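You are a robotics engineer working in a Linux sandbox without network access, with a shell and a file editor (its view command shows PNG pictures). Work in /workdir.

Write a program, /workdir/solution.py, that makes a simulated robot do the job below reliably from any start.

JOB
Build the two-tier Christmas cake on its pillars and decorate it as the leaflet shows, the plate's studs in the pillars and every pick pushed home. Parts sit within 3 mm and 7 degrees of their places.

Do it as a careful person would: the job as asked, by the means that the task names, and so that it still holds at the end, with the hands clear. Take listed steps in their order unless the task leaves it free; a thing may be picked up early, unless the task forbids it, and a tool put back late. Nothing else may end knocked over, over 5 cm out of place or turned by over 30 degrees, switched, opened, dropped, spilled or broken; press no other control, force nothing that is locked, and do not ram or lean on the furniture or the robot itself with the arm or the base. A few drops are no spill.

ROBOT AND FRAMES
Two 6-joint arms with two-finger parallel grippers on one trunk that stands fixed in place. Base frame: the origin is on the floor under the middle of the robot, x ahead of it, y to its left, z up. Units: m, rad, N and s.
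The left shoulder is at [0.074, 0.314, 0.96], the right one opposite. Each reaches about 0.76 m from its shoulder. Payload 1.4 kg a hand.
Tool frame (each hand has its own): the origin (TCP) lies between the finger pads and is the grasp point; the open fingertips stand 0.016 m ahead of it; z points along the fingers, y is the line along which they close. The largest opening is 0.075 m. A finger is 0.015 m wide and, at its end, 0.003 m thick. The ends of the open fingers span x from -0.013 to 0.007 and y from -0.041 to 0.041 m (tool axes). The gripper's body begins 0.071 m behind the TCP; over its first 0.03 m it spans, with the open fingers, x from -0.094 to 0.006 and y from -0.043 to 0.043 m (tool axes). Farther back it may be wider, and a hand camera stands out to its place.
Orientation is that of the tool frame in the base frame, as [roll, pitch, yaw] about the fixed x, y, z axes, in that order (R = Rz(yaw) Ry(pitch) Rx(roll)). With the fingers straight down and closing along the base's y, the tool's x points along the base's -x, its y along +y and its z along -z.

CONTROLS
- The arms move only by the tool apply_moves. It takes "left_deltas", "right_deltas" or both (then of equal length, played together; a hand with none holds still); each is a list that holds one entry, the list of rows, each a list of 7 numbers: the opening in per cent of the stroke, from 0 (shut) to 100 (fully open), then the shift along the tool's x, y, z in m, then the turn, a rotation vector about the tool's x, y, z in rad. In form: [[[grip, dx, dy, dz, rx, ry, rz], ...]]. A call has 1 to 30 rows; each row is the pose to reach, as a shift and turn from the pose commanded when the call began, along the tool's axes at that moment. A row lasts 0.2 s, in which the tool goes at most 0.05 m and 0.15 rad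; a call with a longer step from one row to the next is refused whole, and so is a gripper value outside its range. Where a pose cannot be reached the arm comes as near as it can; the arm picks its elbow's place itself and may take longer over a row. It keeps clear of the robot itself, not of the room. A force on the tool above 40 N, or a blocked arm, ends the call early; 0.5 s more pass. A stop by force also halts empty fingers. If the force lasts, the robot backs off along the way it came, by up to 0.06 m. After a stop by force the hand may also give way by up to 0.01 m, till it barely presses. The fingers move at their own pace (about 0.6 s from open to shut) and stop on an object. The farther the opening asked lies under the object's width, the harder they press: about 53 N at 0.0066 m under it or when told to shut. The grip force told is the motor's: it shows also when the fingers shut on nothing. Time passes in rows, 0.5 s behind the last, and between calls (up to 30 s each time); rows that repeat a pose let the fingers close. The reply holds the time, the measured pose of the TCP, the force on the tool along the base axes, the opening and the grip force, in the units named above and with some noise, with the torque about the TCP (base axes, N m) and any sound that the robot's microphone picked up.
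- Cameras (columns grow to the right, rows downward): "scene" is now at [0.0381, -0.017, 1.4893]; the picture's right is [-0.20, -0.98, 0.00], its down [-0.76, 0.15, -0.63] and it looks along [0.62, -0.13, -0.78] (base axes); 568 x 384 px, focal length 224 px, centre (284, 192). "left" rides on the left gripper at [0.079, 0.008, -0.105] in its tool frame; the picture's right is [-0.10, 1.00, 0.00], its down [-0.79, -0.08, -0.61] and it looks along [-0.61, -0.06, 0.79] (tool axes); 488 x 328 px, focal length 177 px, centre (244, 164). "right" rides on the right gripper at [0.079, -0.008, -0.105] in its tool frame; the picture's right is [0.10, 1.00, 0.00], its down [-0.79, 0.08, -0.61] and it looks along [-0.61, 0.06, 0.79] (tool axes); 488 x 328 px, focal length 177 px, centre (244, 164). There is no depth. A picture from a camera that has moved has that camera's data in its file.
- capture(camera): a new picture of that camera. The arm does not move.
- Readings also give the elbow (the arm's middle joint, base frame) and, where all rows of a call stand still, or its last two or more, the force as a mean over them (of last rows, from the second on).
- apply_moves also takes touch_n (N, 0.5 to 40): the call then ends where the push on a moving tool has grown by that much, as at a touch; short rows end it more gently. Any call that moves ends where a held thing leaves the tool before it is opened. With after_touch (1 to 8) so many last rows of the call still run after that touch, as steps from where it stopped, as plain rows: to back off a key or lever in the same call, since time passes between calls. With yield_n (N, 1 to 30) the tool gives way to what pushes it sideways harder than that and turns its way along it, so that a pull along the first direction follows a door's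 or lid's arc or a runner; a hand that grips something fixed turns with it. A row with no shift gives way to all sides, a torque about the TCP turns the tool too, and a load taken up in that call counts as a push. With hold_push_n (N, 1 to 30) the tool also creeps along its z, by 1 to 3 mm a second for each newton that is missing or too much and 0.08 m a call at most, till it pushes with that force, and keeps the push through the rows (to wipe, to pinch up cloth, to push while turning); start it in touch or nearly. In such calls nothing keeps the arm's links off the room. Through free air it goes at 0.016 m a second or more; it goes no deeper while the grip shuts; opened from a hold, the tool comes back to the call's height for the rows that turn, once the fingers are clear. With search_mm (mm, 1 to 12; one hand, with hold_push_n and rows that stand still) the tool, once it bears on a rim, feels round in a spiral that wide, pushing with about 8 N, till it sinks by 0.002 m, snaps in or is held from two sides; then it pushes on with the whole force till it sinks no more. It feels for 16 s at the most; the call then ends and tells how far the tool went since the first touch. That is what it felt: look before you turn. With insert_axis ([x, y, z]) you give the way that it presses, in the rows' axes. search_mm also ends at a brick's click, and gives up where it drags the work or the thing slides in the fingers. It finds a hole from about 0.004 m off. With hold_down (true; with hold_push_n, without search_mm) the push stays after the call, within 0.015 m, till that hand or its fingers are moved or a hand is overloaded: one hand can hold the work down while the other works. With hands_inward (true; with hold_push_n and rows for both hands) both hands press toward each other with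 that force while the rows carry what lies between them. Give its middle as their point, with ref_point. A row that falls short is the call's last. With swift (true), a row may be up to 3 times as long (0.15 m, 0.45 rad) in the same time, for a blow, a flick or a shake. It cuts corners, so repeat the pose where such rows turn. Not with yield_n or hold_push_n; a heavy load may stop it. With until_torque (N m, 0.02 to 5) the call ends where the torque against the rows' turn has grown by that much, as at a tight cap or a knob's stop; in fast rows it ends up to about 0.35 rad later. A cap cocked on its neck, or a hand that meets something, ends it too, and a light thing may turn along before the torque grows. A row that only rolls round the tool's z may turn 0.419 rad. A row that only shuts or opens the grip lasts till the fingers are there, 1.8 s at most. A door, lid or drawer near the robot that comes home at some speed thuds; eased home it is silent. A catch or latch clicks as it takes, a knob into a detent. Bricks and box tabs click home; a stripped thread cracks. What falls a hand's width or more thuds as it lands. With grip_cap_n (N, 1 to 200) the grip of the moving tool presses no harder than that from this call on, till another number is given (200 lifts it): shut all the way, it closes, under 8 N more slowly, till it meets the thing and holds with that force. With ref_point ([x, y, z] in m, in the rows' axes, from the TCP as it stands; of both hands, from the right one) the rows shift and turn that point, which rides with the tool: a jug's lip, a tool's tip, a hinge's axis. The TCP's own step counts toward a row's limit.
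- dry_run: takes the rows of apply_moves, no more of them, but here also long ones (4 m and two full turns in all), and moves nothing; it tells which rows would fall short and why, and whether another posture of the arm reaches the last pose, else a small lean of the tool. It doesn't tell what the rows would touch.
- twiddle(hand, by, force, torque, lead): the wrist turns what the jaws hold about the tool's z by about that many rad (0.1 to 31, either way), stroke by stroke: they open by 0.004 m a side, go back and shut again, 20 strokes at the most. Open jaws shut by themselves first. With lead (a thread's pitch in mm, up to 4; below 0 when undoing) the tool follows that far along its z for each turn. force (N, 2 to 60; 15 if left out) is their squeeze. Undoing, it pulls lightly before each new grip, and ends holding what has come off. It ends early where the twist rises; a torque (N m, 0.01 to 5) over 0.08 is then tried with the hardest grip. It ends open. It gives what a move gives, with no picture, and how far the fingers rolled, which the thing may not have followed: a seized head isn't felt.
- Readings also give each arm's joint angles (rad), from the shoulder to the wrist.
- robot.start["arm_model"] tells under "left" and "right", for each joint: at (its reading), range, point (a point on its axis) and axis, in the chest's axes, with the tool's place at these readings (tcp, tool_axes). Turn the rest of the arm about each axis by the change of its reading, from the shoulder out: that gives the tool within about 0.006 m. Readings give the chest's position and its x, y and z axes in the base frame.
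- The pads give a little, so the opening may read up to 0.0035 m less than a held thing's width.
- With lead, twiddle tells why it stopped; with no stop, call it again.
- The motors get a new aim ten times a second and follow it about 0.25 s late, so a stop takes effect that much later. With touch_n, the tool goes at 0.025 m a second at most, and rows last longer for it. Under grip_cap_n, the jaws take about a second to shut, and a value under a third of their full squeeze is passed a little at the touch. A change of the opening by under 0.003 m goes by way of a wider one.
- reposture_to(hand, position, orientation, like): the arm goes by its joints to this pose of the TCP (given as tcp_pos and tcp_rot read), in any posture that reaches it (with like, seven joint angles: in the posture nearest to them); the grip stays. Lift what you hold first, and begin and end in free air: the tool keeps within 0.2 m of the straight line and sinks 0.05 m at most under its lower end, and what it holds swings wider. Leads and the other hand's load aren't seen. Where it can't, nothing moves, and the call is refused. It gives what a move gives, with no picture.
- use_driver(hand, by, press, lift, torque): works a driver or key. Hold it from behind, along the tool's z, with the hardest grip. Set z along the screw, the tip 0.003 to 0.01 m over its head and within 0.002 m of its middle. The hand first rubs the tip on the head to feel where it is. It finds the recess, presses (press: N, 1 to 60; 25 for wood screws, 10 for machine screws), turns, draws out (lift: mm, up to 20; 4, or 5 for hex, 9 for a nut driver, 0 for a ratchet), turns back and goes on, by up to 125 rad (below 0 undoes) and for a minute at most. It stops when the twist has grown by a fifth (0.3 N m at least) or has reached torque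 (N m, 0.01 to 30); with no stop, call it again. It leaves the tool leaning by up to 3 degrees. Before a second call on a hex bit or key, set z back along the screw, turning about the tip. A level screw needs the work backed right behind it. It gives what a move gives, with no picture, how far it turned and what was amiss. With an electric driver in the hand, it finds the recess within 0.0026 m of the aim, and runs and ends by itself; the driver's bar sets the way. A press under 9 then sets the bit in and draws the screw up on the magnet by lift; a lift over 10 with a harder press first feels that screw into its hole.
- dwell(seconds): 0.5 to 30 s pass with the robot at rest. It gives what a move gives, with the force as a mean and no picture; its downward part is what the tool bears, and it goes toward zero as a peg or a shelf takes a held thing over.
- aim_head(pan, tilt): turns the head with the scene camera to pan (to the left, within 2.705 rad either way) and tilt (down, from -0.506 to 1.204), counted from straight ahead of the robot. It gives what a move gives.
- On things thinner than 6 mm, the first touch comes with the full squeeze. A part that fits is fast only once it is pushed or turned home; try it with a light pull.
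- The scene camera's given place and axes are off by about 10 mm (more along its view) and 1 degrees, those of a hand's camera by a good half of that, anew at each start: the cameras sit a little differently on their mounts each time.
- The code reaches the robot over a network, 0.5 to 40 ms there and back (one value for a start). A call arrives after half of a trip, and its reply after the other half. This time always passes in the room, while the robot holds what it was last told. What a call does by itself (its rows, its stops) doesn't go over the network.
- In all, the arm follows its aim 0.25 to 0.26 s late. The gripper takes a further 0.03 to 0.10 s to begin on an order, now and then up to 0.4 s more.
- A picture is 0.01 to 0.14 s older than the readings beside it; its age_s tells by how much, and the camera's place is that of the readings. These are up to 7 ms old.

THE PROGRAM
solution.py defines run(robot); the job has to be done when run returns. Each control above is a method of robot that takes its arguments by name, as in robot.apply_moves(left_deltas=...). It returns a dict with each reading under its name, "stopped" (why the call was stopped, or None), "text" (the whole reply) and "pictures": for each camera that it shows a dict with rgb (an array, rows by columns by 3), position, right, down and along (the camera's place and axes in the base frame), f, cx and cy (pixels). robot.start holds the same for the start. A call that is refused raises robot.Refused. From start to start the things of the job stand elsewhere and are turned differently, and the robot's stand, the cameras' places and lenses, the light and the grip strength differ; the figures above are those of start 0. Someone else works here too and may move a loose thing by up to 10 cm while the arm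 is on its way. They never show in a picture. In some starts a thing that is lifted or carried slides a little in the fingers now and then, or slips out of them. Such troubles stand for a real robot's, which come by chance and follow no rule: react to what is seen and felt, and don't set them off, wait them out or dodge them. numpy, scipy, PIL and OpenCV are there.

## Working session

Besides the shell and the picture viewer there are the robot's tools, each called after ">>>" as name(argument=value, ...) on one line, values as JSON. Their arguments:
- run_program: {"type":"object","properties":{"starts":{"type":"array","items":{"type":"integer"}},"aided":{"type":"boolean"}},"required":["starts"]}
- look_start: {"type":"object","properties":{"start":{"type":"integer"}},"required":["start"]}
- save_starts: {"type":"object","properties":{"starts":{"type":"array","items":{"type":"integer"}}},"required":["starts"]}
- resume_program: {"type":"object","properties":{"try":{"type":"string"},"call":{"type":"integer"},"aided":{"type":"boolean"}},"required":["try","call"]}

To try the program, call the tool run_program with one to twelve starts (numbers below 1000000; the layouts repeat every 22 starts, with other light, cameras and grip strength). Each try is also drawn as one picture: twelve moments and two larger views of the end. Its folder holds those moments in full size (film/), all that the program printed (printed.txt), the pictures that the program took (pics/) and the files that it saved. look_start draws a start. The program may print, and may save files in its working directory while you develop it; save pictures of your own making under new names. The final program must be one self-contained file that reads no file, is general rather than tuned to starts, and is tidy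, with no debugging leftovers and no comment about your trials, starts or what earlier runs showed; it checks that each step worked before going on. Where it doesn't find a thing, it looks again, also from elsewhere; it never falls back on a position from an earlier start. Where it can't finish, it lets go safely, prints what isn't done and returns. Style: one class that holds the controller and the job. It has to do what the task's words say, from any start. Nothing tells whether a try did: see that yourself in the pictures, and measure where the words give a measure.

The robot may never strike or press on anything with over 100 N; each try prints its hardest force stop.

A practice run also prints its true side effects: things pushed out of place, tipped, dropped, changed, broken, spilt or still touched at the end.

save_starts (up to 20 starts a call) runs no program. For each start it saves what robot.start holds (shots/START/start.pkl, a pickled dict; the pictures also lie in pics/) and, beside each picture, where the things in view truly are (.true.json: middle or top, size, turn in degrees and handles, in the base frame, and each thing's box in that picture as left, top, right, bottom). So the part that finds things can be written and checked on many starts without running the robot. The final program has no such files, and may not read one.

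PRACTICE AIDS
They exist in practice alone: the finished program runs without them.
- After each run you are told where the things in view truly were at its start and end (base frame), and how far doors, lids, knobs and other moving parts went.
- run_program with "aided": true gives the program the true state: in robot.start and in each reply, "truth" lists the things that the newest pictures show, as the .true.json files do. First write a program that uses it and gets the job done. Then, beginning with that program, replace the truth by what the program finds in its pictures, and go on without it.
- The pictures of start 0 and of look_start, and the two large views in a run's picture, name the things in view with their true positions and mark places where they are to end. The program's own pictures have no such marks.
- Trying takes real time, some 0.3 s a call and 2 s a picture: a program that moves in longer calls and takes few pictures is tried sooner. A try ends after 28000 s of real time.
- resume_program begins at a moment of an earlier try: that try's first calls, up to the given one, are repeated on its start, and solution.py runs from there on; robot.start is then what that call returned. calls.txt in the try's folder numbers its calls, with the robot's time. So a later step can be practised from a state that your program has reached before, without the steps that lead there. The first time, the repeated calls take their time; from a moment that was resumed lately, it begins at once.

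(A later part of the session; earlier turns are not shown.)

```bash
cd /workdir && cat src/b_models.py && cat src/e_motion.py
```

```text
def finger(side, opening):
    stations = ((16.1, -3.9, 0, 2.6), (-10.1, -27.8, 0.6, 7.3), (-50, -66, 3.3, 23.7))
    rings = [np.array([(6.9, inner, z), (6.9, outer, z), (back, inner, z), (back, inner + 1.5, z)])
             for z, back, inner, outer in stations]
    return [solid("dark", (np.vstack(pair) + [0, opening / 2, 0]) * [1, side, 1]) for pair in zip(rings, rings[1:])]


@lru_cache(maxsize=None)
def hand_solids(opening):
    """The fingers, their carriage, the wrist and the camera on its stalk."""
    width = max(opening / 2 + 26, 44)
    behind = [box((-92, 8), (-width, width), (-62, -48)), box((-92, 4), (-44, 44), (-90, -62)),
              lathe([(30, -90), (30, -240)], (-44, 0, 0)), box((83, 102), (-18, 18), (-132, -108)),
              box((-20, 85), (-12, 12), (-122, -114))]
    return finger(1, opening) + finger(-1, opening) + [solid("dark", points, False) for points in behind]


@lru_cache(maxsize=None)
def hand_skin(opening):
    return skin(hand_solids(opening))


def furniture(edge):
    """The table from its near edge on, and the robot's own stand."""
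    return [solid("side", box((edge / MM, 1000), (-800, 800), (-30, -0.2)), False),
            solid("side", box((-200, 190), (-500, 500), (0, 190)), False)]


def spread(millimetres, degrees):
    """Standard deviations of a twist."""
    return np.r_[np.ones(3) * millimetres * MM, np.ones(3) * degrees * DEG]


THIRDS = np.arange(3) * 120 * DEG
TABLE_Z = 0.74
CAKE_TOP, SMALL_TOP, PILLAR_TOP, PLATE_TOP, PEG_TOP, BLOCK_TOP = 87.4, 60.2, 69.8, 4.0, 37.5, 36.0
STUD, PIN, SPIKE = 10.5, 20.0, 75.0
PILLAR_HOLES = [polar(52.3, angle + 90 * DEG, CAKE_TOP) for angle in THIRDS]
HOLLY_HOLES = [polar(69.4, angle + 30 * DEG, CAKE_TOP) for angle in THIRDS]
CENTRE_HOLE = np.array([0, 0, CAKE_TOP])
LEAF = [(x, y, z) for x, half in ((0, 0), (3.2, 3), (10.8, 6.8), (18.1, 0)) for y in (-half, half) for z in (0, 3.1)]
FLAKE_ARM = [[(x, y, z) for half, z in piece for x in (-half, half) for y in (-3.65, 3.65)]
             for piece in (((3.4, 0), (2.65, 16.2), (0.6, 21.3)), ((0, 6.4), (6.7, 15.1), (0, 16.7)))]
PICK_PIN = solid("pin", lathe([(0.6, -PIN), (2, 4 - PIN), (2, 0)]))


def small_cake(squash=1.0):
    """The upper tier; it grows narrower along y while it is squeezed."""
    beads = [(49.7 + 2.9 * np.cos(angle), 3.8 + 2.9 * np.sin(angle)) for angle in np.linspace(-90, 90, 7) * DEG]
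    pieces = (("icing", drum(50, 24, SMALL_TOP, 5.5)), ("red", lathe([(50.2, 8.4), (50.2, 24)])), ("green", lathe(beads)),
              ("hole", spot(2.9, SMALL_TOP * UP)), ("white", lathe([(50, 0), (50, 8.4)])))
    return [solid(colour, points * [1, squash, 1], colour != "white") for colour, points in pieces]


# Parts have their origin where they bear on what carries them, with z up.
MODELS = {
    "cake": [solid("icing", drum(90, 36.3, CAKE_TOP, 5.3)), solid("red", lathe([(90.1, 18), (90.1, 36.3)])),
             solid("red", lathe([(94, 0), (94, 20)]), False), solid("board", lathe([(114.8, 11.3), (114.8, 11.8)])),
             *(solid("hole", spot(6.2, hole)) for hole in PILLAR_HOLES),
             *(solid("hole", spot(2.9, hole)) for hole in (CENTRE_HOLE, *HOLLY_HOLES))],
    "small cake": small_cake(),
    "plate": [solid("white", lathe([(67.4, 0.2), (68, 0.8), (68, 3.3), (67.4, PLATE_TOP)])),
              solid("icing", lathe([(5.9, PLATE_TOP), (5.9, PEG_TOP - 3.4), (4.2, PEG_TOP)])),
              *(solid("pin", lathe([(3.5, -STUD), (5, 2 - STUD), (5, 0)], hole * [1, 1, 0])) for hole in PILLAR_HOLES),
              *(solid("dot", spot(2.8, polar(60.8, angle + 90 * DEG, PLATE_TOP))) for angle in THIRDS)],
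    "block": [solid("wood", box((-90, 90), (-105, 105), (BLOCK_TOP - 0.1, BLOCK_TOP))),
              solid("side", box((-89.8, 89.8), (-104.8, 104.8), (0, BLOCK_TOP - 1)))],
    "pillar": [solid("white", lathe(profile)) for profile in (
        [(4, -SPIKE), (6.05, 4 - SPIKE), (6.05, 0)], [(10.6, 0), (10.6, 3.4), (8, 11.4)], [(8.3, 11.4), (7.4, 51.6)],
        [(7.4, 51.6), (11.05, 58.8), (11.05, PILLAR_TOP)])],
    "tree": [PICK_PIN, *(solid("green", lathe(profile)) for profile in (
        [(16, 0.4), (8.9, 18.8)], [(11.9, 18.8), (5, 35.3)], [(8.1, 35.3), (0.6, 52.2)]))],
    "holly": [PICK_PIN, *(solid("red", ball(5.4, polar(5, angle + 30 * DEG, 8.6))) for angle in THIRDS),
              *(solid("green", turned(LEAF, (angle - 30 * DEG) * UP)) for angle in THIRDS)],
    "snowflake": [PICK_PIN, solid("gold", lathe([(5.6, 0), (5.6, 3.3)])),
                  *(solid("gold", turned(piece, (0, k * 60 * DEG, 0)) + 26.1 * UP) for piece in FLAKE_ARM for k in range(6))],
}
# The holes of the block: x, y, the height of the part's seat and the part's yaw in degrees.
BLOCK_HOLES = {"tree": (-30, -11.6, 36, 0), "snowflake": (40, -11.8, 36, 0),
               "holly 1": (-55, -79.7, 36, 0), "holly 2": (5, -79.7, 36, 40), "holly 3": (65, -79.7, 36, 80),
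               "pillar 1": (-60, 70.1, 80, 0), "pillar 2": (0, 70.1, 80, 0), "pillar 3": (60, 70.1, 80, 0)}

JOINT_ERROR = np.array([0.015, 0.015, 0.02, 0.03, 0.02, 0.05])
JOINT_PLAY = np.array([0.003, 0.0025, 0.003, 0.0035, 0.0035, 0.005])
JOINT_FRICTION = np.array([0.0003, 0.0025, 0.001, 0.010, 0.0045, 0.0035])  # lead that just sets a joint going
JOINT_STIFFNESS = np.array([200, 200, 200, 13, 13, 11])
MOST_BIAS = np.array([0.02, 0.04, 0.04, 0.08, 0.04, 0.04])
MODEL_ERROR = spread(0.2, 0.15)
YIELDING = spread((0.3, 0.3, 2), 0.1)  # a cake gives way by about a millimetre for each newton

# holds lists the ways to grip a part: the bearing of the fingers in degrees and the point that goes to the point pad
# of the hand. A grip is good if it reads width. The part may go in at any period of degrees; draw frees it.
KINDS = {
    "tree": Record(holds=[(turn, 22 * UP) for turn in range(0, 360, 10)], pad=(0, 0, 0), opening=46, width=(20, 33),
                   force=15, pin=PIN, draw=PIN, period=10),
    "holly": Record(holds=[(turn + back, polar(2.5, turn * DEG, 8.6)) for turn in (90, 210, 330) for back in (0, 180)],
                    pad=(3, 0, 12.2), opening=44, width=(16, 21), force=15, pin=PIN, draw=PIN, period=10),
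    "pillar": Record(holds=[(turn, 56 * UP) for turn in range(0, 360, 10)], pad=(0, 0, 0), opening=42, width=(13, 24),
                     force=25, pin=SPIKE, draw=31, period=10),
    "snowflake": Record(holds=[(turn, 26 * UP) for turn in (90, 270)], pad=(0, 0, 0), opening=58, width=(28, 44),
                        force=15, pin=PIN, draw=PIN, period=10),
    "plate": Record(holds=[(turn, 27 * UP) for turn in range(0, 360, 10)], pad=(0, 0, 0), opening=36, width=(8, 14),
                    force=30, pin=STUD, draw=STUD, period=120),
}
# The small cake between both hands: the push and its weight in N, the hands' opening and their distance in m.
SQUEEZE, WEIGHT, CLASP, SPAN = 6.0, 5.0, 0.038, 0.074
SQUEEZED = Record(solids=small_cake(0.82), error=spread((0.3, 4, 0.3), 0.15))
FINGERTIPS = np.array([-0.0039, 0, 0.016])
ATTEMPTS = 4
STANDING = {"cake": 0, "block": 0, "small cake": 0, "plate": STUD}  # heights of their origins over the table


def kind_of(name):
    return name.rstrip(" 123")


@lru_cache(maxsize=None)
def part_skin(kind):
    return skin(MODELS[kind])

    # ------------------------------------------------------------ moving

    def reach(self, hand, goal):
        """Motor angles that put the hand truly at goal, and how much farther the arm could stretch there."""
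        arm = self.arms[hand]
        flange = goal @ inverse(self.things[hand].T)
        outward = place(flange, (0, 0, -0.19)) - arm.points[0]
        if length(outward) > 0.62:
            return None, -1.0
        near = np.array([-np.arctan2(outward[1], outward[0]), 0.6, 1.5, 0.2, np.pi / 2, 0])
        joints, miss = self.solve(hand, flange, near)
        motors = joints - self.joint_error(hand)
        _, shoulder, elbow, wrist, *_ = self.chain(hand, motors)[1]
        if miss > 1e-4 or np.minimum(motors - arm.limits[:, 0], arm.limits[:, 1] - motors).min() < 0.05:
            return None, -1.0
        return motors, length(elbow - shoulder) + length(wrist - elbow) - length(wrist - shoulder)

    def joints_for(self, hand, goal, spare=8 * MM):
        motors, left = self.reach(hand, goal)
        return motors if left > spare else None

    def hand_at(self, hand, motors):
        return self.chain(hand, motors + self.joint_error(hand))[0] @ self.things[hand].T

    def command(self, tracks, **options):
        """Sends each hand's list of poses as rows."""
        rows, before = [], [self.arms[hand].command for hand in tracks]
        for poses in zip(*tracks.values()):
            steps = np.array([to_twist(inverse(A) @ B) for A, B in zip(before, poses)])
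            count = int(max(length(steps[:, :3]).max() / 0.048, length(steps[:, 3:]).max() / 0.14)) + 1
            rows += [[A @ from_twist(step * (k + 1) / count) for A, step in zip(before, steps)] for k in range(count)]
            before = poses
        for first in range(0, len(rows), 30):
            deltas = {}
            for hand, poses in zip(tracks, zip(*rows[first:first + 30])):
                arm = self.arms[hand]
                deltas[hand + "_deltas"] = [[[arm.grip, *to_twist(inverse(arm.command) @ T).tolist()] for T in poses]]
                arm.command = poses[-1]
            self.take_reading(self.robot.apply_moves(**deltas, **options))
            if self.reading["stopped"]:
                for hand in tracks:
                    self.arms[hand].command = self.chain(hand, self.arms[hand].joints)[0]
                raise Trouble(f"the robot was stopped: {self.reading['stopped']}")

    def leading(self, hand, path):
        """Poses that lead the soft joints along path, against their sag, their friction and the hand's push."""
        arm, poses = self.arms[hand], []
        old_lead = self.solve(hand, arm.command, arm.joints)[0] - arm.joints
        shares = np.r_[eased(6), np.ones(len(path))]
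        for joints, step, share in zip(path, np.diff([arm.joints, *path], axis=0), shares):
            T, points, axes = self.chain(hand, joints)
            arm.sense = np.clip(arm.sense + step / 0.001, -1, 1)
            lead = arm.bias + arm.sense * JOINT_FRICTION + np.cross(axes, T[:3, 3] - points) @ arm.push / JOINT_STIFFNESS
            poses.append(self.chain(hand, joints + share * lead + (1 - share) * old_lead)[0])
        return poses + poses[-1:] * 3

    def follow(self, paths, learn=0.7):
        """Takes the motors along their paths and learns a share of what they fall short by."""
        self.command({hand: self.leading(hand, path) for hand, path in paths.items()})
        for hand, path in paths.items():
            arm = self.arms[hand]
            arm.bias = np.clip(arm.bias + learn * (path[-1] - arm.joints), -MOST_BIAS, MOST_BIAS)

    def track(self, hand, poses):
        """Motor angles that take the hand truly through poses."""
        path, near = [], self.arms[hand].joints
        for T in poses:
            near, miss = self.solve(hand, T @ inverse(self.things[hand].T), near)
            if miss > 3 * MM:
                raise Trouble(f"the {hand} hand cannot reach that far")
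            path.append(near - self.joint_error(hand))
        return path

    def slide(self, hand, goal, step=0.015, learn=0.7):
        """Moves straight to goal; returns how far the hand stays from it."""
        self.follow({hand: self.track(hand, between(self.world(hand), goal, step))}, learn)
        return goal[:3, 3] - self.world(hand)[:3, 3]

    def creep(self, goals, step=1.5 * MM, way=-UP, most=7 * MM, point=(0, 0, 0), gain=0.5):
        """Takes a point of each hand along way to its goal in steps that each correct the last.

        False if a hand is held back by more than most.
        """
        def lead(hand):
            return way @ (self.arms[hand].command - self.world(hand))[:3, 3]

        first = {hand: lead(hand) for hand in goals}
        left = np.mean([way @ (place(goal, point) - place(self.world(hand), point)) for hand, goal in goals.items()])
        marks = np.linspace(left, 0, max(int(abs(left) / step), 2) + 2)
        for mark, next_mark in zip(marks, marks[1:]):
            rows = {}
            for hand, goal in goals.items():
                here, sent = self.world(hand), self.arms[hand].command
                miss = place(goal, point) - mark * way - place(here, point)
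                axes = rotation(0.6 * gain * rotation_vector(goal @ inverse(here))) @ sent[:3, :3]
                rows[hand] = [pose(place(sent, point) + (mark - next_mark) * way + gain * miss - axes @ point, axes)]
            self.command(rows)
            if any(lead(hand) - first[hand] > most for hand in goals):
                return False
        return True

    def set_grip(self, hand, opening, force=None):
        """Opens or shuts the fingers to a width in m."""
        arm = self.arms[hand]
        arm.grip = float(np.clip(opening / 0.075 * 100, 0, 100))
        self.command({hand: [arm.command] * (8 if force else 2)}, **({"grip_cap_n": force} if force else {}))

    # ------------------------------------------------------------ keeping clear

    def gap(self, points, skip, most=0.04):
        for name, thing in self.things.items():
            if thing.solids and name not in skip:
                most = distance_to(thing.solids, place(inverse(self.world(name)), points), most)
        return most

    def hand_points(self, hand, loaded=True):
        arm = self.arms[hand]
        points = hand_skin(round(arm.opening / MM))
        if arm.load and loaded:
            return np.vstack([points, place(self.things[arm.load].T, part_skin(kind_of(arm.load)))])
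        return points

    def room(self, hand, T, skip=()):
        """The free room round a hand and its load if the hand were at T."""
        return self.gap(place(T, self.hand_points(hand)), (hand, self.arms[hand].load, *skip))

    def raised(self, hand, T, height):
        """Motor angles for the hand above T, drawn toward the shoulder as far as that needs."""
        inward = (self.arms[hand].points[0] - T[:3, 3]) * [1, 1, 0]
        for pull in np.arange(0, 0.2, 0.02):
            joints = self.joints_for(hand, shifted(T, max(height - T[2, 3], 0) * UP + pull * inward / length(inward)))
            if joints is not None:
                return joints
        return None

    def way(self, hand, corners):
        path = []
        for first, second in zip(corners, corners[1:]):
            span = length((self.hand_at(hand, second) - self.hand_at(hand, first))[:3, 3])
            span = max(span, 0.3 * abs(second - first).max())
            if span > MM or second is corners[-1]:
                path += [first + share * (second - first) for share in eased(6 + int(span / 0.028))]
        return path

    def route(self, hand, goal, skip):
        """Motor angles along the lowest way to goal that keeps clear of everything, or None."""
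        start, end, here = self.arms[hand].joints, self.joints_for(hand, goal, 2 * MM), self.world(hand)
        if end is None:
            raise Trouble(f"the {hand} hand cannot reach that far")
        ends = [(T[:3, 3], self.room(hand, T, skip=skip) - 3 * MM) for T in (here, goal)]
        best = Record(path=None, lack=0.015)
        for height in (None, 0.9, 0.94, 0.98, 1.02, 1.06, 1.1, 1.15):
            via = [self.raised(hand, T, height) for T in (here, goal)] if height else []
            if any(joints is None for joints in via):
                continue
            path, lack = self.way(hand, [start, *via, end]), 0
            for T in (self.hand_at(hand, joints) for joints in path):
                wanted = min(0.03, *(room + 0.2 * length(T[:3, 3] - point) for point, room in ends))
                lack = max(lack, wanted - self.room(hand, T, skip=skip))
                if lack > best.lack:
                    break
            if lack < best.lack:
                best = Record(path=path, lack=lack)
            if lack <= 0:
                break
        return best.path

    def apart(self, hand, T, other_pose):
        """The room between a hand at T and the other hand at other_pose."""
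        return distance_to(hand_solids(60), place(inverse(other_pose) @ T, self.hand_points(hand)), 0.06)

    def travel(self, hand, goal, first=True):
        """Goes to goal on a clear way; a hand that goes first has the other one make room for it."""
        other = OTHER[hand]
        path = self.route(hand, goal, HANDS if first else ())
        if path is None:
            raise Trouble(f"there is no clear way for the {hand} hand")
        if first and min(self.apart(hand, self.hand_at(hand, joints), self.world(other)) for joints in path) < 0.04:
            self.park(other)
        self.follow({hand: path})

    def outward(self, hand, point):
        """The bearing of a point from the arm's base."""
        x, y, _ = point - self.arms[hand].points[0]
        return np.arctan2(y, x)

    def park(self, hand):
        side = SIDE[hand]
        T = pose((0.3, 0.52 * side, 1.04), hand_axes(0.7 * side, 25 * DEG))
        if length((T - self.world(hand))[:3, 3]) > 0.04:
            self.travel(hand, T, False)

    def watch(self, hand, point, busy=()):
        """Brings a hand's camera to look across at point, clear of the other hand's poses listed in busy."""
        side, mount = SIDE[hand], self.things[hand + " camera"].T[:3, 3]
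        for distance, tilt, swing in product((0.22, 0.26, 0.3, 0.36), (30, 38, 46, 54), (40, 25, 10)):
            bearing, rise = self.outward(hand, point) - side * swing * DEG, (72 - tilt) * DEG
            axes = hand_axes(bearing + side * 30 * DEG, tilt * DEG)
            T = pose(point + distance * polar(-np.cos(rise), bearing, np.sin(rise)) - axes @ mount, axes)
            if (self.joints_for(hand, T) is not None and self.room(hand, T) > 0.03
                    and all(self.apart(hand, T, B) > 0.045 for B in busy)):
                return self.travel(hand, T, False)
        return self.park(hand)
```

```bash
cd /workdir && cat src/c_pictures.py && cat src/d_filter.py
```

```text
# ---------------------------------------------------------------- pictures

def likeness(colour, rgb):
    """How well pixels match one of the colours of the job, from 0 to 1."""
    red, green, blue = np.moveaxis(rgb + 2, -1, 0)
    warm, yellow = (red - green) / (red + green), (green - blue) / (green + blue)
    bright = np.maximum(red, green)
    if colour in ("icing", "white", "board"):
        return ramp(warm, 0.17, 0.12) * ramp(warm, -0.08, -0.04) * ramp(yellow, 0.17, 0.11) * ramp(bright, 55, 80)
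    if colour == "red":
        return ramp(warm - 0.5 * yellow, 0.2, 0.32) * ramp(bright, 35, 55)
    if colour == "green":
        return ramp(warm, -0.06, -0.18)
    if colour == "gold":
        return ramp(yellow, 0.34, 0.46) * ramp(warm, 0, 0.05) * ramp(warm, 0.36, 0.3) * ramp(bright, 40, 60)
    if colour == "wood":
        return ramp(yellow - warm, 0.0, 0.04) * ramp(yellow, 0.1, 0.15) * ramp(yellow, 0.5, 0.42) * ramp(warm, 0.04, 0.08)
    return ramp(bright, 190, 150) * ramp(warm, 0.2, 0.13) * ramp(warm, -0.12, -0.06)


def border(colours, inner, outer):
    """How much pairs of pixels look like the inside and outside of an outline; axis 0 goes with colours."""
    score = ramp(length(inner - outer), 4, 40)
    for colour in set(colours):
        rows = colours == colour
        a, b = inner[rows], outer[rows]
        lighter = (a.sum(-1) + 5) / (b.sum(-1) + 5)
        if colour == "hole":
            score[rows] *= ramp(lighter, 0.97, 0.88) * likeness("icing", b)
        elif colour == "dot":
            score[rows] *= ramp((a[..., 2] + 2) / (a[..., 0] + 2) - (b[..., 2] + 2) / (b[..., 0] + 2), -0.04, -0.15)
        elif colour == "dark":
            score[rows] *= likeness(colour, a) * np.maximum(ramp(lighter, 1.0, 0.85), 1 - likeness(colour, b))
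        elif colour == "pin":
            score[rows] *= likeness("white", a) * (1 - likeness("white", b))
        elif colour == "side":
            score[rows] *= likeness("wood", a) * (1 - 0.5 * likeness("wood", b))
        elif colour == "wood":
            score[rows] *= likeness(colour, a) * ramp(lighter, 1.0, 1.15)
        else:
            inside, outside = likeness(colour, a), likeness(colour, b)
            unblurred = likeness(colour, np.maximum(1.5 * a - 0.5 * b, 0)) if colour in ("gold", "green", "red") else 0
            score[rows] *= np.maximum(inside * (1 - 0.5 * outside), 0.4 * unblurred * (1 - outside))
    return score


def pixels(view, points):
    return points[..., :2] / np.maximum(points[..., 2:], MM) * view.focal + view.centre


def rays(view, uv):
    directions = np.c_[(uv - view.centre) / view.focal, np.ones(len(uv))]
    return directions / length(directions)[:, None]


def sample(view, uv, method=cv2.INTER_CUBIC):
    return cv2.remap(view.image, uv.astype("f4"), None, method, borderMode=cv2.BORDER_REPLICATE)


def in_view(view, uv, margin=3):
    return ((uv > margin) & (uv < np.array(view.image.shape[1::-1]) - 1 - margin)).all(-1)


def cast(directions, scene):
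    """Distance and colour of what camera rays meet first; scene lists (solids, pose before the camera)."""
    nearest, colours = np.full(len(directions), np.inf), np.full(len(directions), "", "U8")
    for solids, T in scene:
        eye, local = inverse(T)[:3, 3], directions @ T[:3, :3]
        for body in solids:
            to_middle = body.middle - eye
            along = local @ to_middle
            rows = np.flatnonzero((to_middle @ to_middle - along ** 2 < body.radius ** 2) & (along > -body.radius))
            if len(rows):
                rate = local[rows] @ body.planes[:, :3].T + 1e-12
                meets = -(body.planes[:, :3] @ eye + body.planes[:, 3]) / rate
                enters = np.where(rate < 0, meets, 0).max(1)
                hit = (enters < np.where(rate > 0, meets, np.inf).min(1)) & (enters < nearest[rows])
                nearest[rows[hit]], colours[rows[hit]] = enters[hit], body.colour
    return nearest, colours


def outline(view, solids, T, others):
    """Points along the visible outline of a thing, in its own frame, with their normals in the picture."""
    found = [np.zeros((0, 7))]
    for index, body in enumerate(solids):
        seen = place(T, body.points)
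        if not body.traced or seen[:, 2].min() < 5 * MM:
            continue
        uv = pixels(view, seen)
        first = cv2.convexHull(uv.astype("f4"), returnPoints=False)[:, 0]
        second = np.roll(first, -1)
        sides = uv[second] - uv[first]
        spans = length(sides) + 1e-9
        ends = np.r_[0, np.cumsum(spans)]
        count = int(np.clip(ends[-1] / 2.5, 6, 260))
        marks = (np.arange(count) + 0.5) * ends[-1] / count
        k = np.searchsorted(ends, marks) - 1
        share = (marks - ends[k]) / spans[k]
        near, far = (1 - share) / seen[first[k], 2], share / seen[second[k], 2]
        points = (body.points[first[k]].T * near + body.points[second[k]].T * far) / (near + far)
        depth = np.full(count, abs(cv2.contourArea(uv[first].astype("f4"))) / ends[-1] * 1.5)
        found.append(np.c_[points.T, sides[k, 1] / spans[k], -sides[k, 0] / spans[k], np.full(count, index), depth])
    found = np.vstack(found)
    found = found[in_view(view, pixels(view, place(T, found[:, :3])))]
    seen = place(T, found[:, :3])
    uv, normals, distance = pixels(view, seen), found[:, 3:5], length(seen)
    colours = np.array([solids[int(index)].colour for index in found[:, 5]], "U8")
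    probes = np.vstack([rays(view, uv + gap * normals) for gap in (-np.minimum(found[:, 6:], 1.0), 0.1, 1.5)])
    own, shown = (column.reshape(3, -1) for column in cast(probes, [(solids, T)]))
    blocked = cast(probes, others)[0].reshape(3, -1).min(0)
    keep = ((shown[0] == colours) & (shown[1:] != colours).all(0) & (blocked > distance - 6 * MM)
            & (own.min(0) > distance - 25 * MM))
    return Record(points=found[keep, :3], normals=normals[keep], colours=colours[keep], depths=found[keep, 6])


def find_edges(view, uv, line, reach):
    """The offset along each normal to the best edge within reach, and the trust in it."""
    steps = np.arange(-reach - 3, reach + 3.01, 0.5)
    probes = uv[:, None] + steps[:, None] * line.normals[:, None]
    tangents = line.normals[:, None, ::-1] * [1, -1]
    profile = sum(sample(view, probes + side * tangents) for side in (-0.8, 0, 0.8)) / 3
    slope = length(gaussian_filter1d(profile, 1.3, axis=1, order=1))
    peaks = (slope >= np.roll(slope, 1, 1)) & (slope > np.roll(slope, -1, 1)) & (abs(steps) <= reach)
    fitness = border(line.colours, np.roll(profile, 3, 1), np.roll(profile, -3, 1)) * peaks * in_view(view, probes, 2)
    rows = np.arange(len(uv))
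    best = np.clip((fitness * np.exp(-0.5 * (steps / reach) ** 2)).argmax(1), 1, len(steps) - 2)
    before, peak, after = (slope[rows, best + side] for side in (-1, 0, 1))
    fraction = np.clip((before - after) / np.minimum(before - 2 * peak + after, -1e-6), -1, 1)
    return steps[best] + 0.25 * fraction, ramp(fitness[rows, best], 0.03, 0.4)


def pixel_motion(view, T, points):
    """How the pixels of a thing's points move with a twist of the thing."""
    seen = place(T, points)
    lens = np.zeros((len(points), 2, 3))
    lens[:, 0, 0] = lens[:, 1, 1] = 1
    lens[:, :, 2] = -seen[:, :2] / seen[:, 2:]
    linear = (lens * view.focal / seen[:, 2, None, None]) @ T[:3, :3]
    return np.concatenate([linear, np.cross(points[:, None], linear)], 2)


def rate_moves(view, line, uv, step):
    """How well an outline fits the picture at each of its places uv (points by places), tried step pixels apart."""
    gap = np.clip(np.minimum(step, line.depths), 1.2, 8)[:, None, None] * line.normals[:, None]
    inner, outer = (sample(view, uv + side * gap, cv2.INTER_LINEAR) for side in (-1, 1))
    return (border(line.colours, inner, outer) * in_view(view, uv)).mean(0)


def thinned(line, count):
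    rows = np.random.default_rng(0).permutation(len(line.points))[:count]
    return Record(**{key: column[rows] for key, column in vars(line).items()})


def scan(view, pieces, level, reach):
    """The best rating and shift of pieces (solids, pose before the camera) moved up to reach along the axes level."""
    lines = [outline(view, solids, T, []) for solids, T in pieces]
    for line, (_, T) in zip(lines, pieces):
        line.points = place(T, line.points)
    line = Record(**{key: np.concatenate([vars(line)[key] for line in lines]) for key in vars(lines[0])})
    if len(line.points) < 8:
        return 0.0, np.zeros(2)
    line = thinned(line, 80)
    step = np.clip(np.median(line.depths) / 2, 1.5, 5)
    count = int(reach * view.focal / line.points[:, 2].mean() / step) + 1
    marks = np.linspace(-reach, reach, 2 * min(count, 25) + 1)
    shifts = np.array(list(product(marks, marks)))
    ratings = rate_moves(view, line, pixels(view, line.points[:, None] + shifts @ level.T), step)
    return ratings.max(), shifts[ratings.argmax()]


def search_outline(view, line, T, spread):
    """The likeliest twist of a thing under a wide prior, by repeated sampling about the best guesses."""
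    random = np.random.default_rng(0)
    line, root = thinned(line, 90), np.linalg.cholesky(spread)
    uv, motion = pixels(view, place(T, line.points)), pixel_motion(view, T, line.points)
    guesses = random.normal(size=(2000, 6)) * 1.3
    for _ in range(5):
        moves = (motion @ root @ guesses.T).transpose(0, 2, 1)
        scatter = np.median((moves * line.normals[:, None]).sum(2).std(1))
        fitness = rate_moves(view, line, uv[:, None] + moves, 0.6 * scatter) - 0.008 * (guesses ** 2).sum(1)
        best = guesses[np.argsort(-fitness)[:15]]
        noise = random.multivariate_normal(np.zeros(6), 0.5 * np.cov(best.T), 600)
        guesses = np.vstack([best, best[random.integers(15, size=600)] + noise])
    return root @ best[:4].mean(0)


def fit_outline(view, solids, T, others, spread):
    """Fits a thing expected at T before the camera, with the twist covariance spread, to the picture."""
    line = outline(view, solids, T, others)
    if len(line.points) < 8:
        return None
    across = np.einsum("ni,nij->nj", line.normals, pixel_motion(view, T, line.points))
    unsure = np.percentile(np.sqrt(((across @ spread) * across).sum(1)), 80)
    twist = np.r_[search_outline(view, line, T, spread) if unsure > 1.3 else np.zeros(6), 0.0]
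    prior = np.zeros((7, 7))
    prior[:6, :6], prior[6, 6] = np.linalg.inv(spread), 1 / 0.15 ** 2  # the last unknown is the blur's bias
    for reach in (4.0, 2.5, 2.0) if unsure > 1.3 else (2.5, 2.0):
        guess = T @ from_twist(twist)
        if unsure > 1.3:
            line = outline(view, solids, guess, others)
            if len(line.points) < 8:
                return None
        uv = pixels(view, place(guess, line.points))
        offsets, trust = find_edges(view, uv, line, reach)
        slopes = np.einsum("ni,nij->nj", line.normals, pixel_motion(view, guess, line.points))
        slopes = np.c_[slopes, np.ones(len(uv))]
        measured = offsets + slopes[:, :6] @ twist[:6]
        for scale in (reach / 2, reach / 3, reach / 4, reach / 4):
            misses = measured - slopes @ twist
            weights = trust / (1 + (misses / scale) ** 2) ** 1.5 / 0.5 ** 2
            information = slopes.T @ (slopes * weights[:, None])
            twist = np.linalg.solve(information + prior, slopes.T @ (weights * measured))
    agrees = (trust * (abs(measured - slopes @ twist) < 0.8))[~np.isin(line.colours, ("pin", "dot"))]
    if len(agrees) < 8:
        return None
    after = np.linalg.inv(np.linalg.inv(information + prior)[:6, :6])
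    return Record(information=after - prior[:6, :6], pull=after @ twist[:6], twist=twist[:6], support=agrees.mean(),
                  count=len(agrees), surprise=np.sqrt(twist[:6] @ prior[:6, :6] @ twist[:6]))


class Trouble(Exception):
    """A step did not go as it should."""


class CakeBuilder:
    """The estimate of the scene, the control of the arms and the job."""

    def __init__(self, robot):
        self.robot = robot
        self.things, self.seated = {}, {}
        self.covariance = np.zeros((0, 0))
        self.arms = {hand: self.make_arm(hand) for hand in HANDS}
        self.add("head", None, pose(), np.zeros(6))
        self.add("scene camera", "head", pose(), spread((8, 8, 12), 1.0))
        for hand, arm in self.arms.items():
            self.add(hand + " arm", None, pose(), np.r_[JOINT_ERROR, JOINT_PLAY])
            self.things[hand + " arm"].hand = hand
            self.add(hand, hand + " arm", pose((-MM, 0, -4 * MM)), spread(2.5, 0.3))
            self.add(hand + " camera", hand, arm.mount, spread((4, 4, 6.5), 0.45))
        self.take_reading(robot.start)

    # ------------------------------------------------------------ arms

    def make_arm(self, hand):
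        start = self.robot.start
        model, chest = start["arm_model"][hand], pose(start["chest position"], np.transpose(start["chest axes"]))
        axes = np.array(model["axis"])[JOINTS] @ chest[:3, :3].T
        tool = pose(model["tcp"], Rotation.from_matrix(np.transpose(model["tool_axes"])).as_matrix())
        read = self.read_pose(start, hand)
        return Record(home=np.array(model["at"])[JOINTS], limits=np.array(model["range"])[JOINTS], tool=chest @ tool,
                      points=place(chest, np.array(model["point"])[JOINTS]), axes=axes / length(axes)[:, None],
                      mount=inverse(read) @ self.camera_pose(start["pictures"][hand]), command=read, grip=100.0,
                      joints=np.array(start[hand + "_joint angles"])[JOINTS], errors=np.zeros(12), opening=None,
                      bias=np.zeros(6), sense=np.zeros(6), push=np.zeros(3), load=None)

    @staticmethod
    def read_pose(reply, hand):
        return pose(reply[hand + "_tcp_pos"], Rotation.from_euler("xyz", reply[hand + "_tcp_rot"]).as_matrix())

    @staticmethod
    def camera_pose(picture):
        axes = np.c_[picture["right"], picture["down"], picture["along"]]
        return pose(picture["position"], Rotation.from_matrix(axes).as_matrix())

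    def chain(self, hand, joints):
        """The tool's pose at these joint angles, and each joint's point and axis."""
        arm, T, points, axes = self.arms[hand], np.eye(4), [], []
        for point, axis, angle in zip(arm.points, arm.axes, joints - arm.home):
            points.append(place(T, point))
            axes.append(T[:3, :3] @ axis)
            R = rotation(axis * angle)
            T = T @ pose(point - R @ point, R)
        return T @ arm.tool, np.array(points), np.array(axes)

    def solve(self, hand, goal, joints):
        """Joint angles near the given ones that bring the tool to goal, and the distance left."""
        limits = self.arms[hand].limits
        for _ in range(40):
            T, points, axes = self.chain(hand, joints)
            miss = np.r_[goal[:3, 3] - T[:3, 3], 0.3 * rotation_vector(goal @ inverse(T))]
            if length(miss) < 1e-5:
                break
            slopes = np.vstack([np.cross(axes, T[:3, 3] - points).T, 0.3 * axes.T])
            step = np.linalg.solve(slopes.T @ slopes + 1e-5 * np.eye(6), slopes.T @ miss)
            joints = np.clip(joints + step * min(1, 0.4 / abs(step).max()), *limits.T)
        return joints, length(miss)

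    def joint_error(self, hand):
        return self.arms[hand].errors.reshape(2, 6).sum(0)

    def true_chain(self, hand):
        return self.chain(hand, self.arms[hand].joints + self.joint_error(hand))

    def take_reading(self, reply):
        self.reading = reply
        for hand, arm in self.arms.items():
            joints = np.array(reply[hand + "_joint angles"])[JOINTS]
            self.note_joints(hand, (joints + self.solve(hand, self.read_pose(reply, hand), joints)[0]) / 2)
            if reply[hand + "_opening"] != arm.opening:
                arm.opening = reply[hand + "_opening"]
                self.things[hand].solids = hand_solids(round(arm.opening / MM, 1))

    def note_joints(self, hand, joints):
        """Follows the arm's readings; the play in a joint is drawn anew as far as that joint has moved."""
        arm = self.arms[hand]
        kept = np.exp(-np.maximum(abs(joints - arm.joints) - 0.001, 0) / 0.02)
        arm.joints = joints
        arm.errors[6:] *= kept
        rows = self.things[hand + " arm"].rows[6:]
        self.covariance[rows] *= kept[:, None]
        self.covariance[:, rows] *= kept
        self.covariance[rows, rows] += (1 - kept ** 2) * JOINT_PLAY ** 2

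    # ------------------------------------------------------------ the filter

    def add(self, name, parent, T, sigmas, solids=()):
        rows = len(self.covariance) + np.arange(len(sigmas))
        self.covariance = np.pad(self.covariance, (0, len(sigmas)))
        self.things[name] = Record(rows=rows, solids=solids, hand=None, error=MODEL_ERROR)
        self.reset(name, parent, T, sigmas)

    def reset(self, name, parent, T, sigmas):
        """Forgets what was known of a thing and takes it to be at T on parent."""
        thing = self.things[name]
        thing.parent, thing.T = parent, T
        self.covariance[thing.rows] = self.covariance[:, thing.rows] = 0
        self.loosen(name, sigmas)

    def loosen(self, name, sigmas, frame=None):
        """Grows less sure of a thing's pose; sigmas go by its own axes or by those of another frame."""
        rows = self.things[name].rows
        root = np.diag(sigmas) if frame is None else adjoint(inverse(self.world(name)) @ frame) * sigmas
        self.covariance[np.ix_(rows, rows)] += root @ root.T

    def world(self, name):
        if name is None:
            return np.eye(4)
        thing = self.things[name]
        return self.true_chain(thing.hand)[0] if thing.hand else self.world(thing.parent) @ thing.T

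    def sensitivity(self, name):
        """How a thing's twist in the base frame depends on the filter's state."""
        if name is None:
            return np.zeros((6, len(self.covariance)))
        thing = self.things[name]
        slopes = self.sensitivity(thing.parent)
        if thing.hand:
            _, points, axes = self.true_chain(thing.hand)
            slopes[:, thing.rows] = np.tile(np.vstack([np.cross(points, axes).T, axes.T]), 2)
        else:
            slopes[:, thing.rows] = adjoint(self.world(name))
        return slopes

    def relative(self, name, other):
        """How a thing's twist against another, in its own frame, depends on the filter's state."""
        return adjoint(inverse(self.world(name))) @ (self.sensitivity(name) - self.sensitivity(other))

    def attach(self, name, parent):
        """From now on the thing moves with parent."""
        thing = self.things[name]
        change = np.eye(len(self.covariance))
        change[thing.rows] = self.relative(name, parent)
        self.covariance = change @ self.covariance @ change.T
        thing.parent, thing.T = parent, inverse(self.world(parent)) @ self.world(name)

    def doubt(self, name, other):
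        """The covariance of a thing's twist against another."""
        slopes = self.relative(name, other)
        return slopes @ self.covariance @ slopes.T + np.diag(self.things[name].error ** 2)

    def correct(self, name, other, information, pull):
        """Takes in a measurement of a thing's twist against another, given in information form."""
        before = self.doubt(name, other)
        after = np.linalg.inv(np.linalg.inv(before) + information)
        gain = self.covariance @ self.relative(name, other).T @ np.linalg.inv(before)
        self.covariance -= gain @ (before - after) @ gain.T
        self.covariance = (self.covariance + self.covariance.T) / 2
        step = gain @ after @ pull
        for thing in self.things.values():
            if thing.hand:
                self.arms[thing.hand].errors += step[thing.rows]
            else:
                thing.T = thing.T @ from_twist(step[thing.rows])

    def constrain(self, name, other, T, sigmas):
        """Takes in that a thing lies at T on another."""
        twist = to_twist(inverse(self.world(name)) @ self.world(other) @ T)
        self.correct(name, other, np.diag(sigmas ** -2.0), twist / sigmas ** 2)

    def family(self, name):
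        """A thing and all that it carries."""
        return [name] + [kin for other, thing in self.things.items() if thing.parent == name for kin in self.family(other)]

    # ------------------------------------------------------------ seeing

    def picture(self, camera):
        return self.make_view(camera, self.robot.capture(camera=camera)["pictures"][camera])

    def make_view(self, camera, picture):
        T = self.camera_pose(picture)
        if camera == "scene":
            self.things["head"].T = T
        else:
            arm = self.arms[camera]
            self.note_joints(camera, self.solve(camera, T @ inverse(arm.mount), arm.joints)[0])
        return Record(camera=camera + " camera", image=picture["rgb"].astype("f4"), focal=picture["f"],
                      centre=np.array([picture["cx"], picture["cy"]]) - 0.5)

    def fit(self, view, name):
        """Fits a thing's outline about its expected pose; None if it should not show in this view."""
        to_camera = inverse(self.world(view.camera))
        others = [(thing.solids, to_camera @ self.world(other)) for other, thing in self.things.items()
                  if other != name and thing.solids]
        return fit_outline(view, self.things[name].solids, to_camera @ self.world(name), others,
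                           self.doubt(name, view.camera))

    def observe(self, view, name, support):
        """True if the thing was found and taken in, False if it is missing, None if it cannot be told."""
        result = self.fit(view, name)
        if result is None:
            return None
        if result.support < support or result.surprise > 7:
            return False
        self.correct(name, view.camera, result.information, result.pull)
        return True

    def search(self, view, name, guesses, reach):
        """Looks for a standing thing within reach of the guessed poses and takes it in if it is there."""
        thing, to_camera, kin = self.things[name], inverse(self.world(view.camera)), self.family(name)
        carried = [(self.things[other].solids, inverse(self.world(name)) @ self.world(other)) for other in kin[1:]]
        marks = [body for body in thing.solids if body.colour in ("hole", "dot")]
        saved = self.covariance.copy(), thing.T

        def ranked(solids, guesses, reach):
            rows = []
            for T in guesses:
                pieces = [(bodies, to_camera @ T @ own) for bodies, own in [(solids, np.eye(4)), *carried]]
                rating, shift = scan(view, pieces, to_camera[:3, :2], reach)
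                rows.append((rating, shifted(T, [*shift, 0])))
            return sorted(rows, key=lambda row: -row[0])

        def tried(T):
            self.reset(name, None, T, spread((6, 6, 0.2), (0.05, 0.05, 5)))
            return self.fit(view, name) or Record(support=0)

        free = [row for row in ranked(thing.solids, guesses, reach)
                if self.gap(place(row[1], [0.01 * UP]), (*kin, "table")) > 0.03]
        if not free:
            return False
        T = max(free[:4], key=lambda row: row[0] + tried(row[1]).support)[1]
        result = tried(T)
        if result.support and len(marks) > 1:
            turns = [T @ from_twist(result.twist) @ pose(turn=turn * DEG * UP) for turn in range(-60, 60, 3)]
            result = tried(upright(T[:3, 3], yaw_of(ranked(marks, turns, 1.5 * MM)[0][1])))
        if result.support < 0.6:
            self.covariance, thing.T = saved
            return False
        self.loosen(name, spread((50, 50, 0), (0, 0, 10)))
        self.correct(name, view.camera, result.information, result.pull)
        return True

    def align(self, view):
        """Brings a camera roughly into line with all that stands before it, taken as one body."""
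        to_camera = inverse(self.world(view.camera))
        roots = [name for name in STANDING if self.things[name].parent is None]
        nearest = min(roots, key=lambda name: length((to_camera @ self.world(name))[:3, 3] - (0, 0, 0.2)))
        solids = [moved(body, inverse(self.world(nearest)) @ self.world(name))
                  for root in roots for name in self.family(root) for body in self.things[name].solids]
        others = [(self.things[name].solids, to_camera @ self.world(name)) for hand in HANDS for name in self.family(hand)]
        result = fit_outline(view, solids, to_camera @ self.world(nearest), others, 1.5 * self.doubt(nearest, view.camera))
        self.notes += ' ALL:%d/%.2f/%.1f' % (result.count, result.support, result.surprise) if result else ''
        if result and result.support > 0.4:
            self.correct(nearest, view.camera, result.information / 60, result.pull / 60)

    def take_in(self, view):
        """Fits all things to a picture, the clear ones first; tells for those in view whether they were found."""
        hand, found = view.camera.split()[0], {}
        if hand in HANDS and self.arms[hand].opening > 0.01:
            self.observe(view, hand, 0.6)
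        self.align(view)
        names = [name for name, thing in self.things.items() if thing.solids and name not in HANDS]
        for support in (0.7, 0.5):
            found.update({name: self.observe(view, name, support) for name in names})
            names = [name for name in names if found[name] is False]
        return found

    def look(self, *cameras):
        """Takes a picture with each camera; tells which things were found in any of them."""
        views = [self.picture(camera) for camera in cameras]
        return {name for view in views for name, found in self.take_in(view).items() if found}
```

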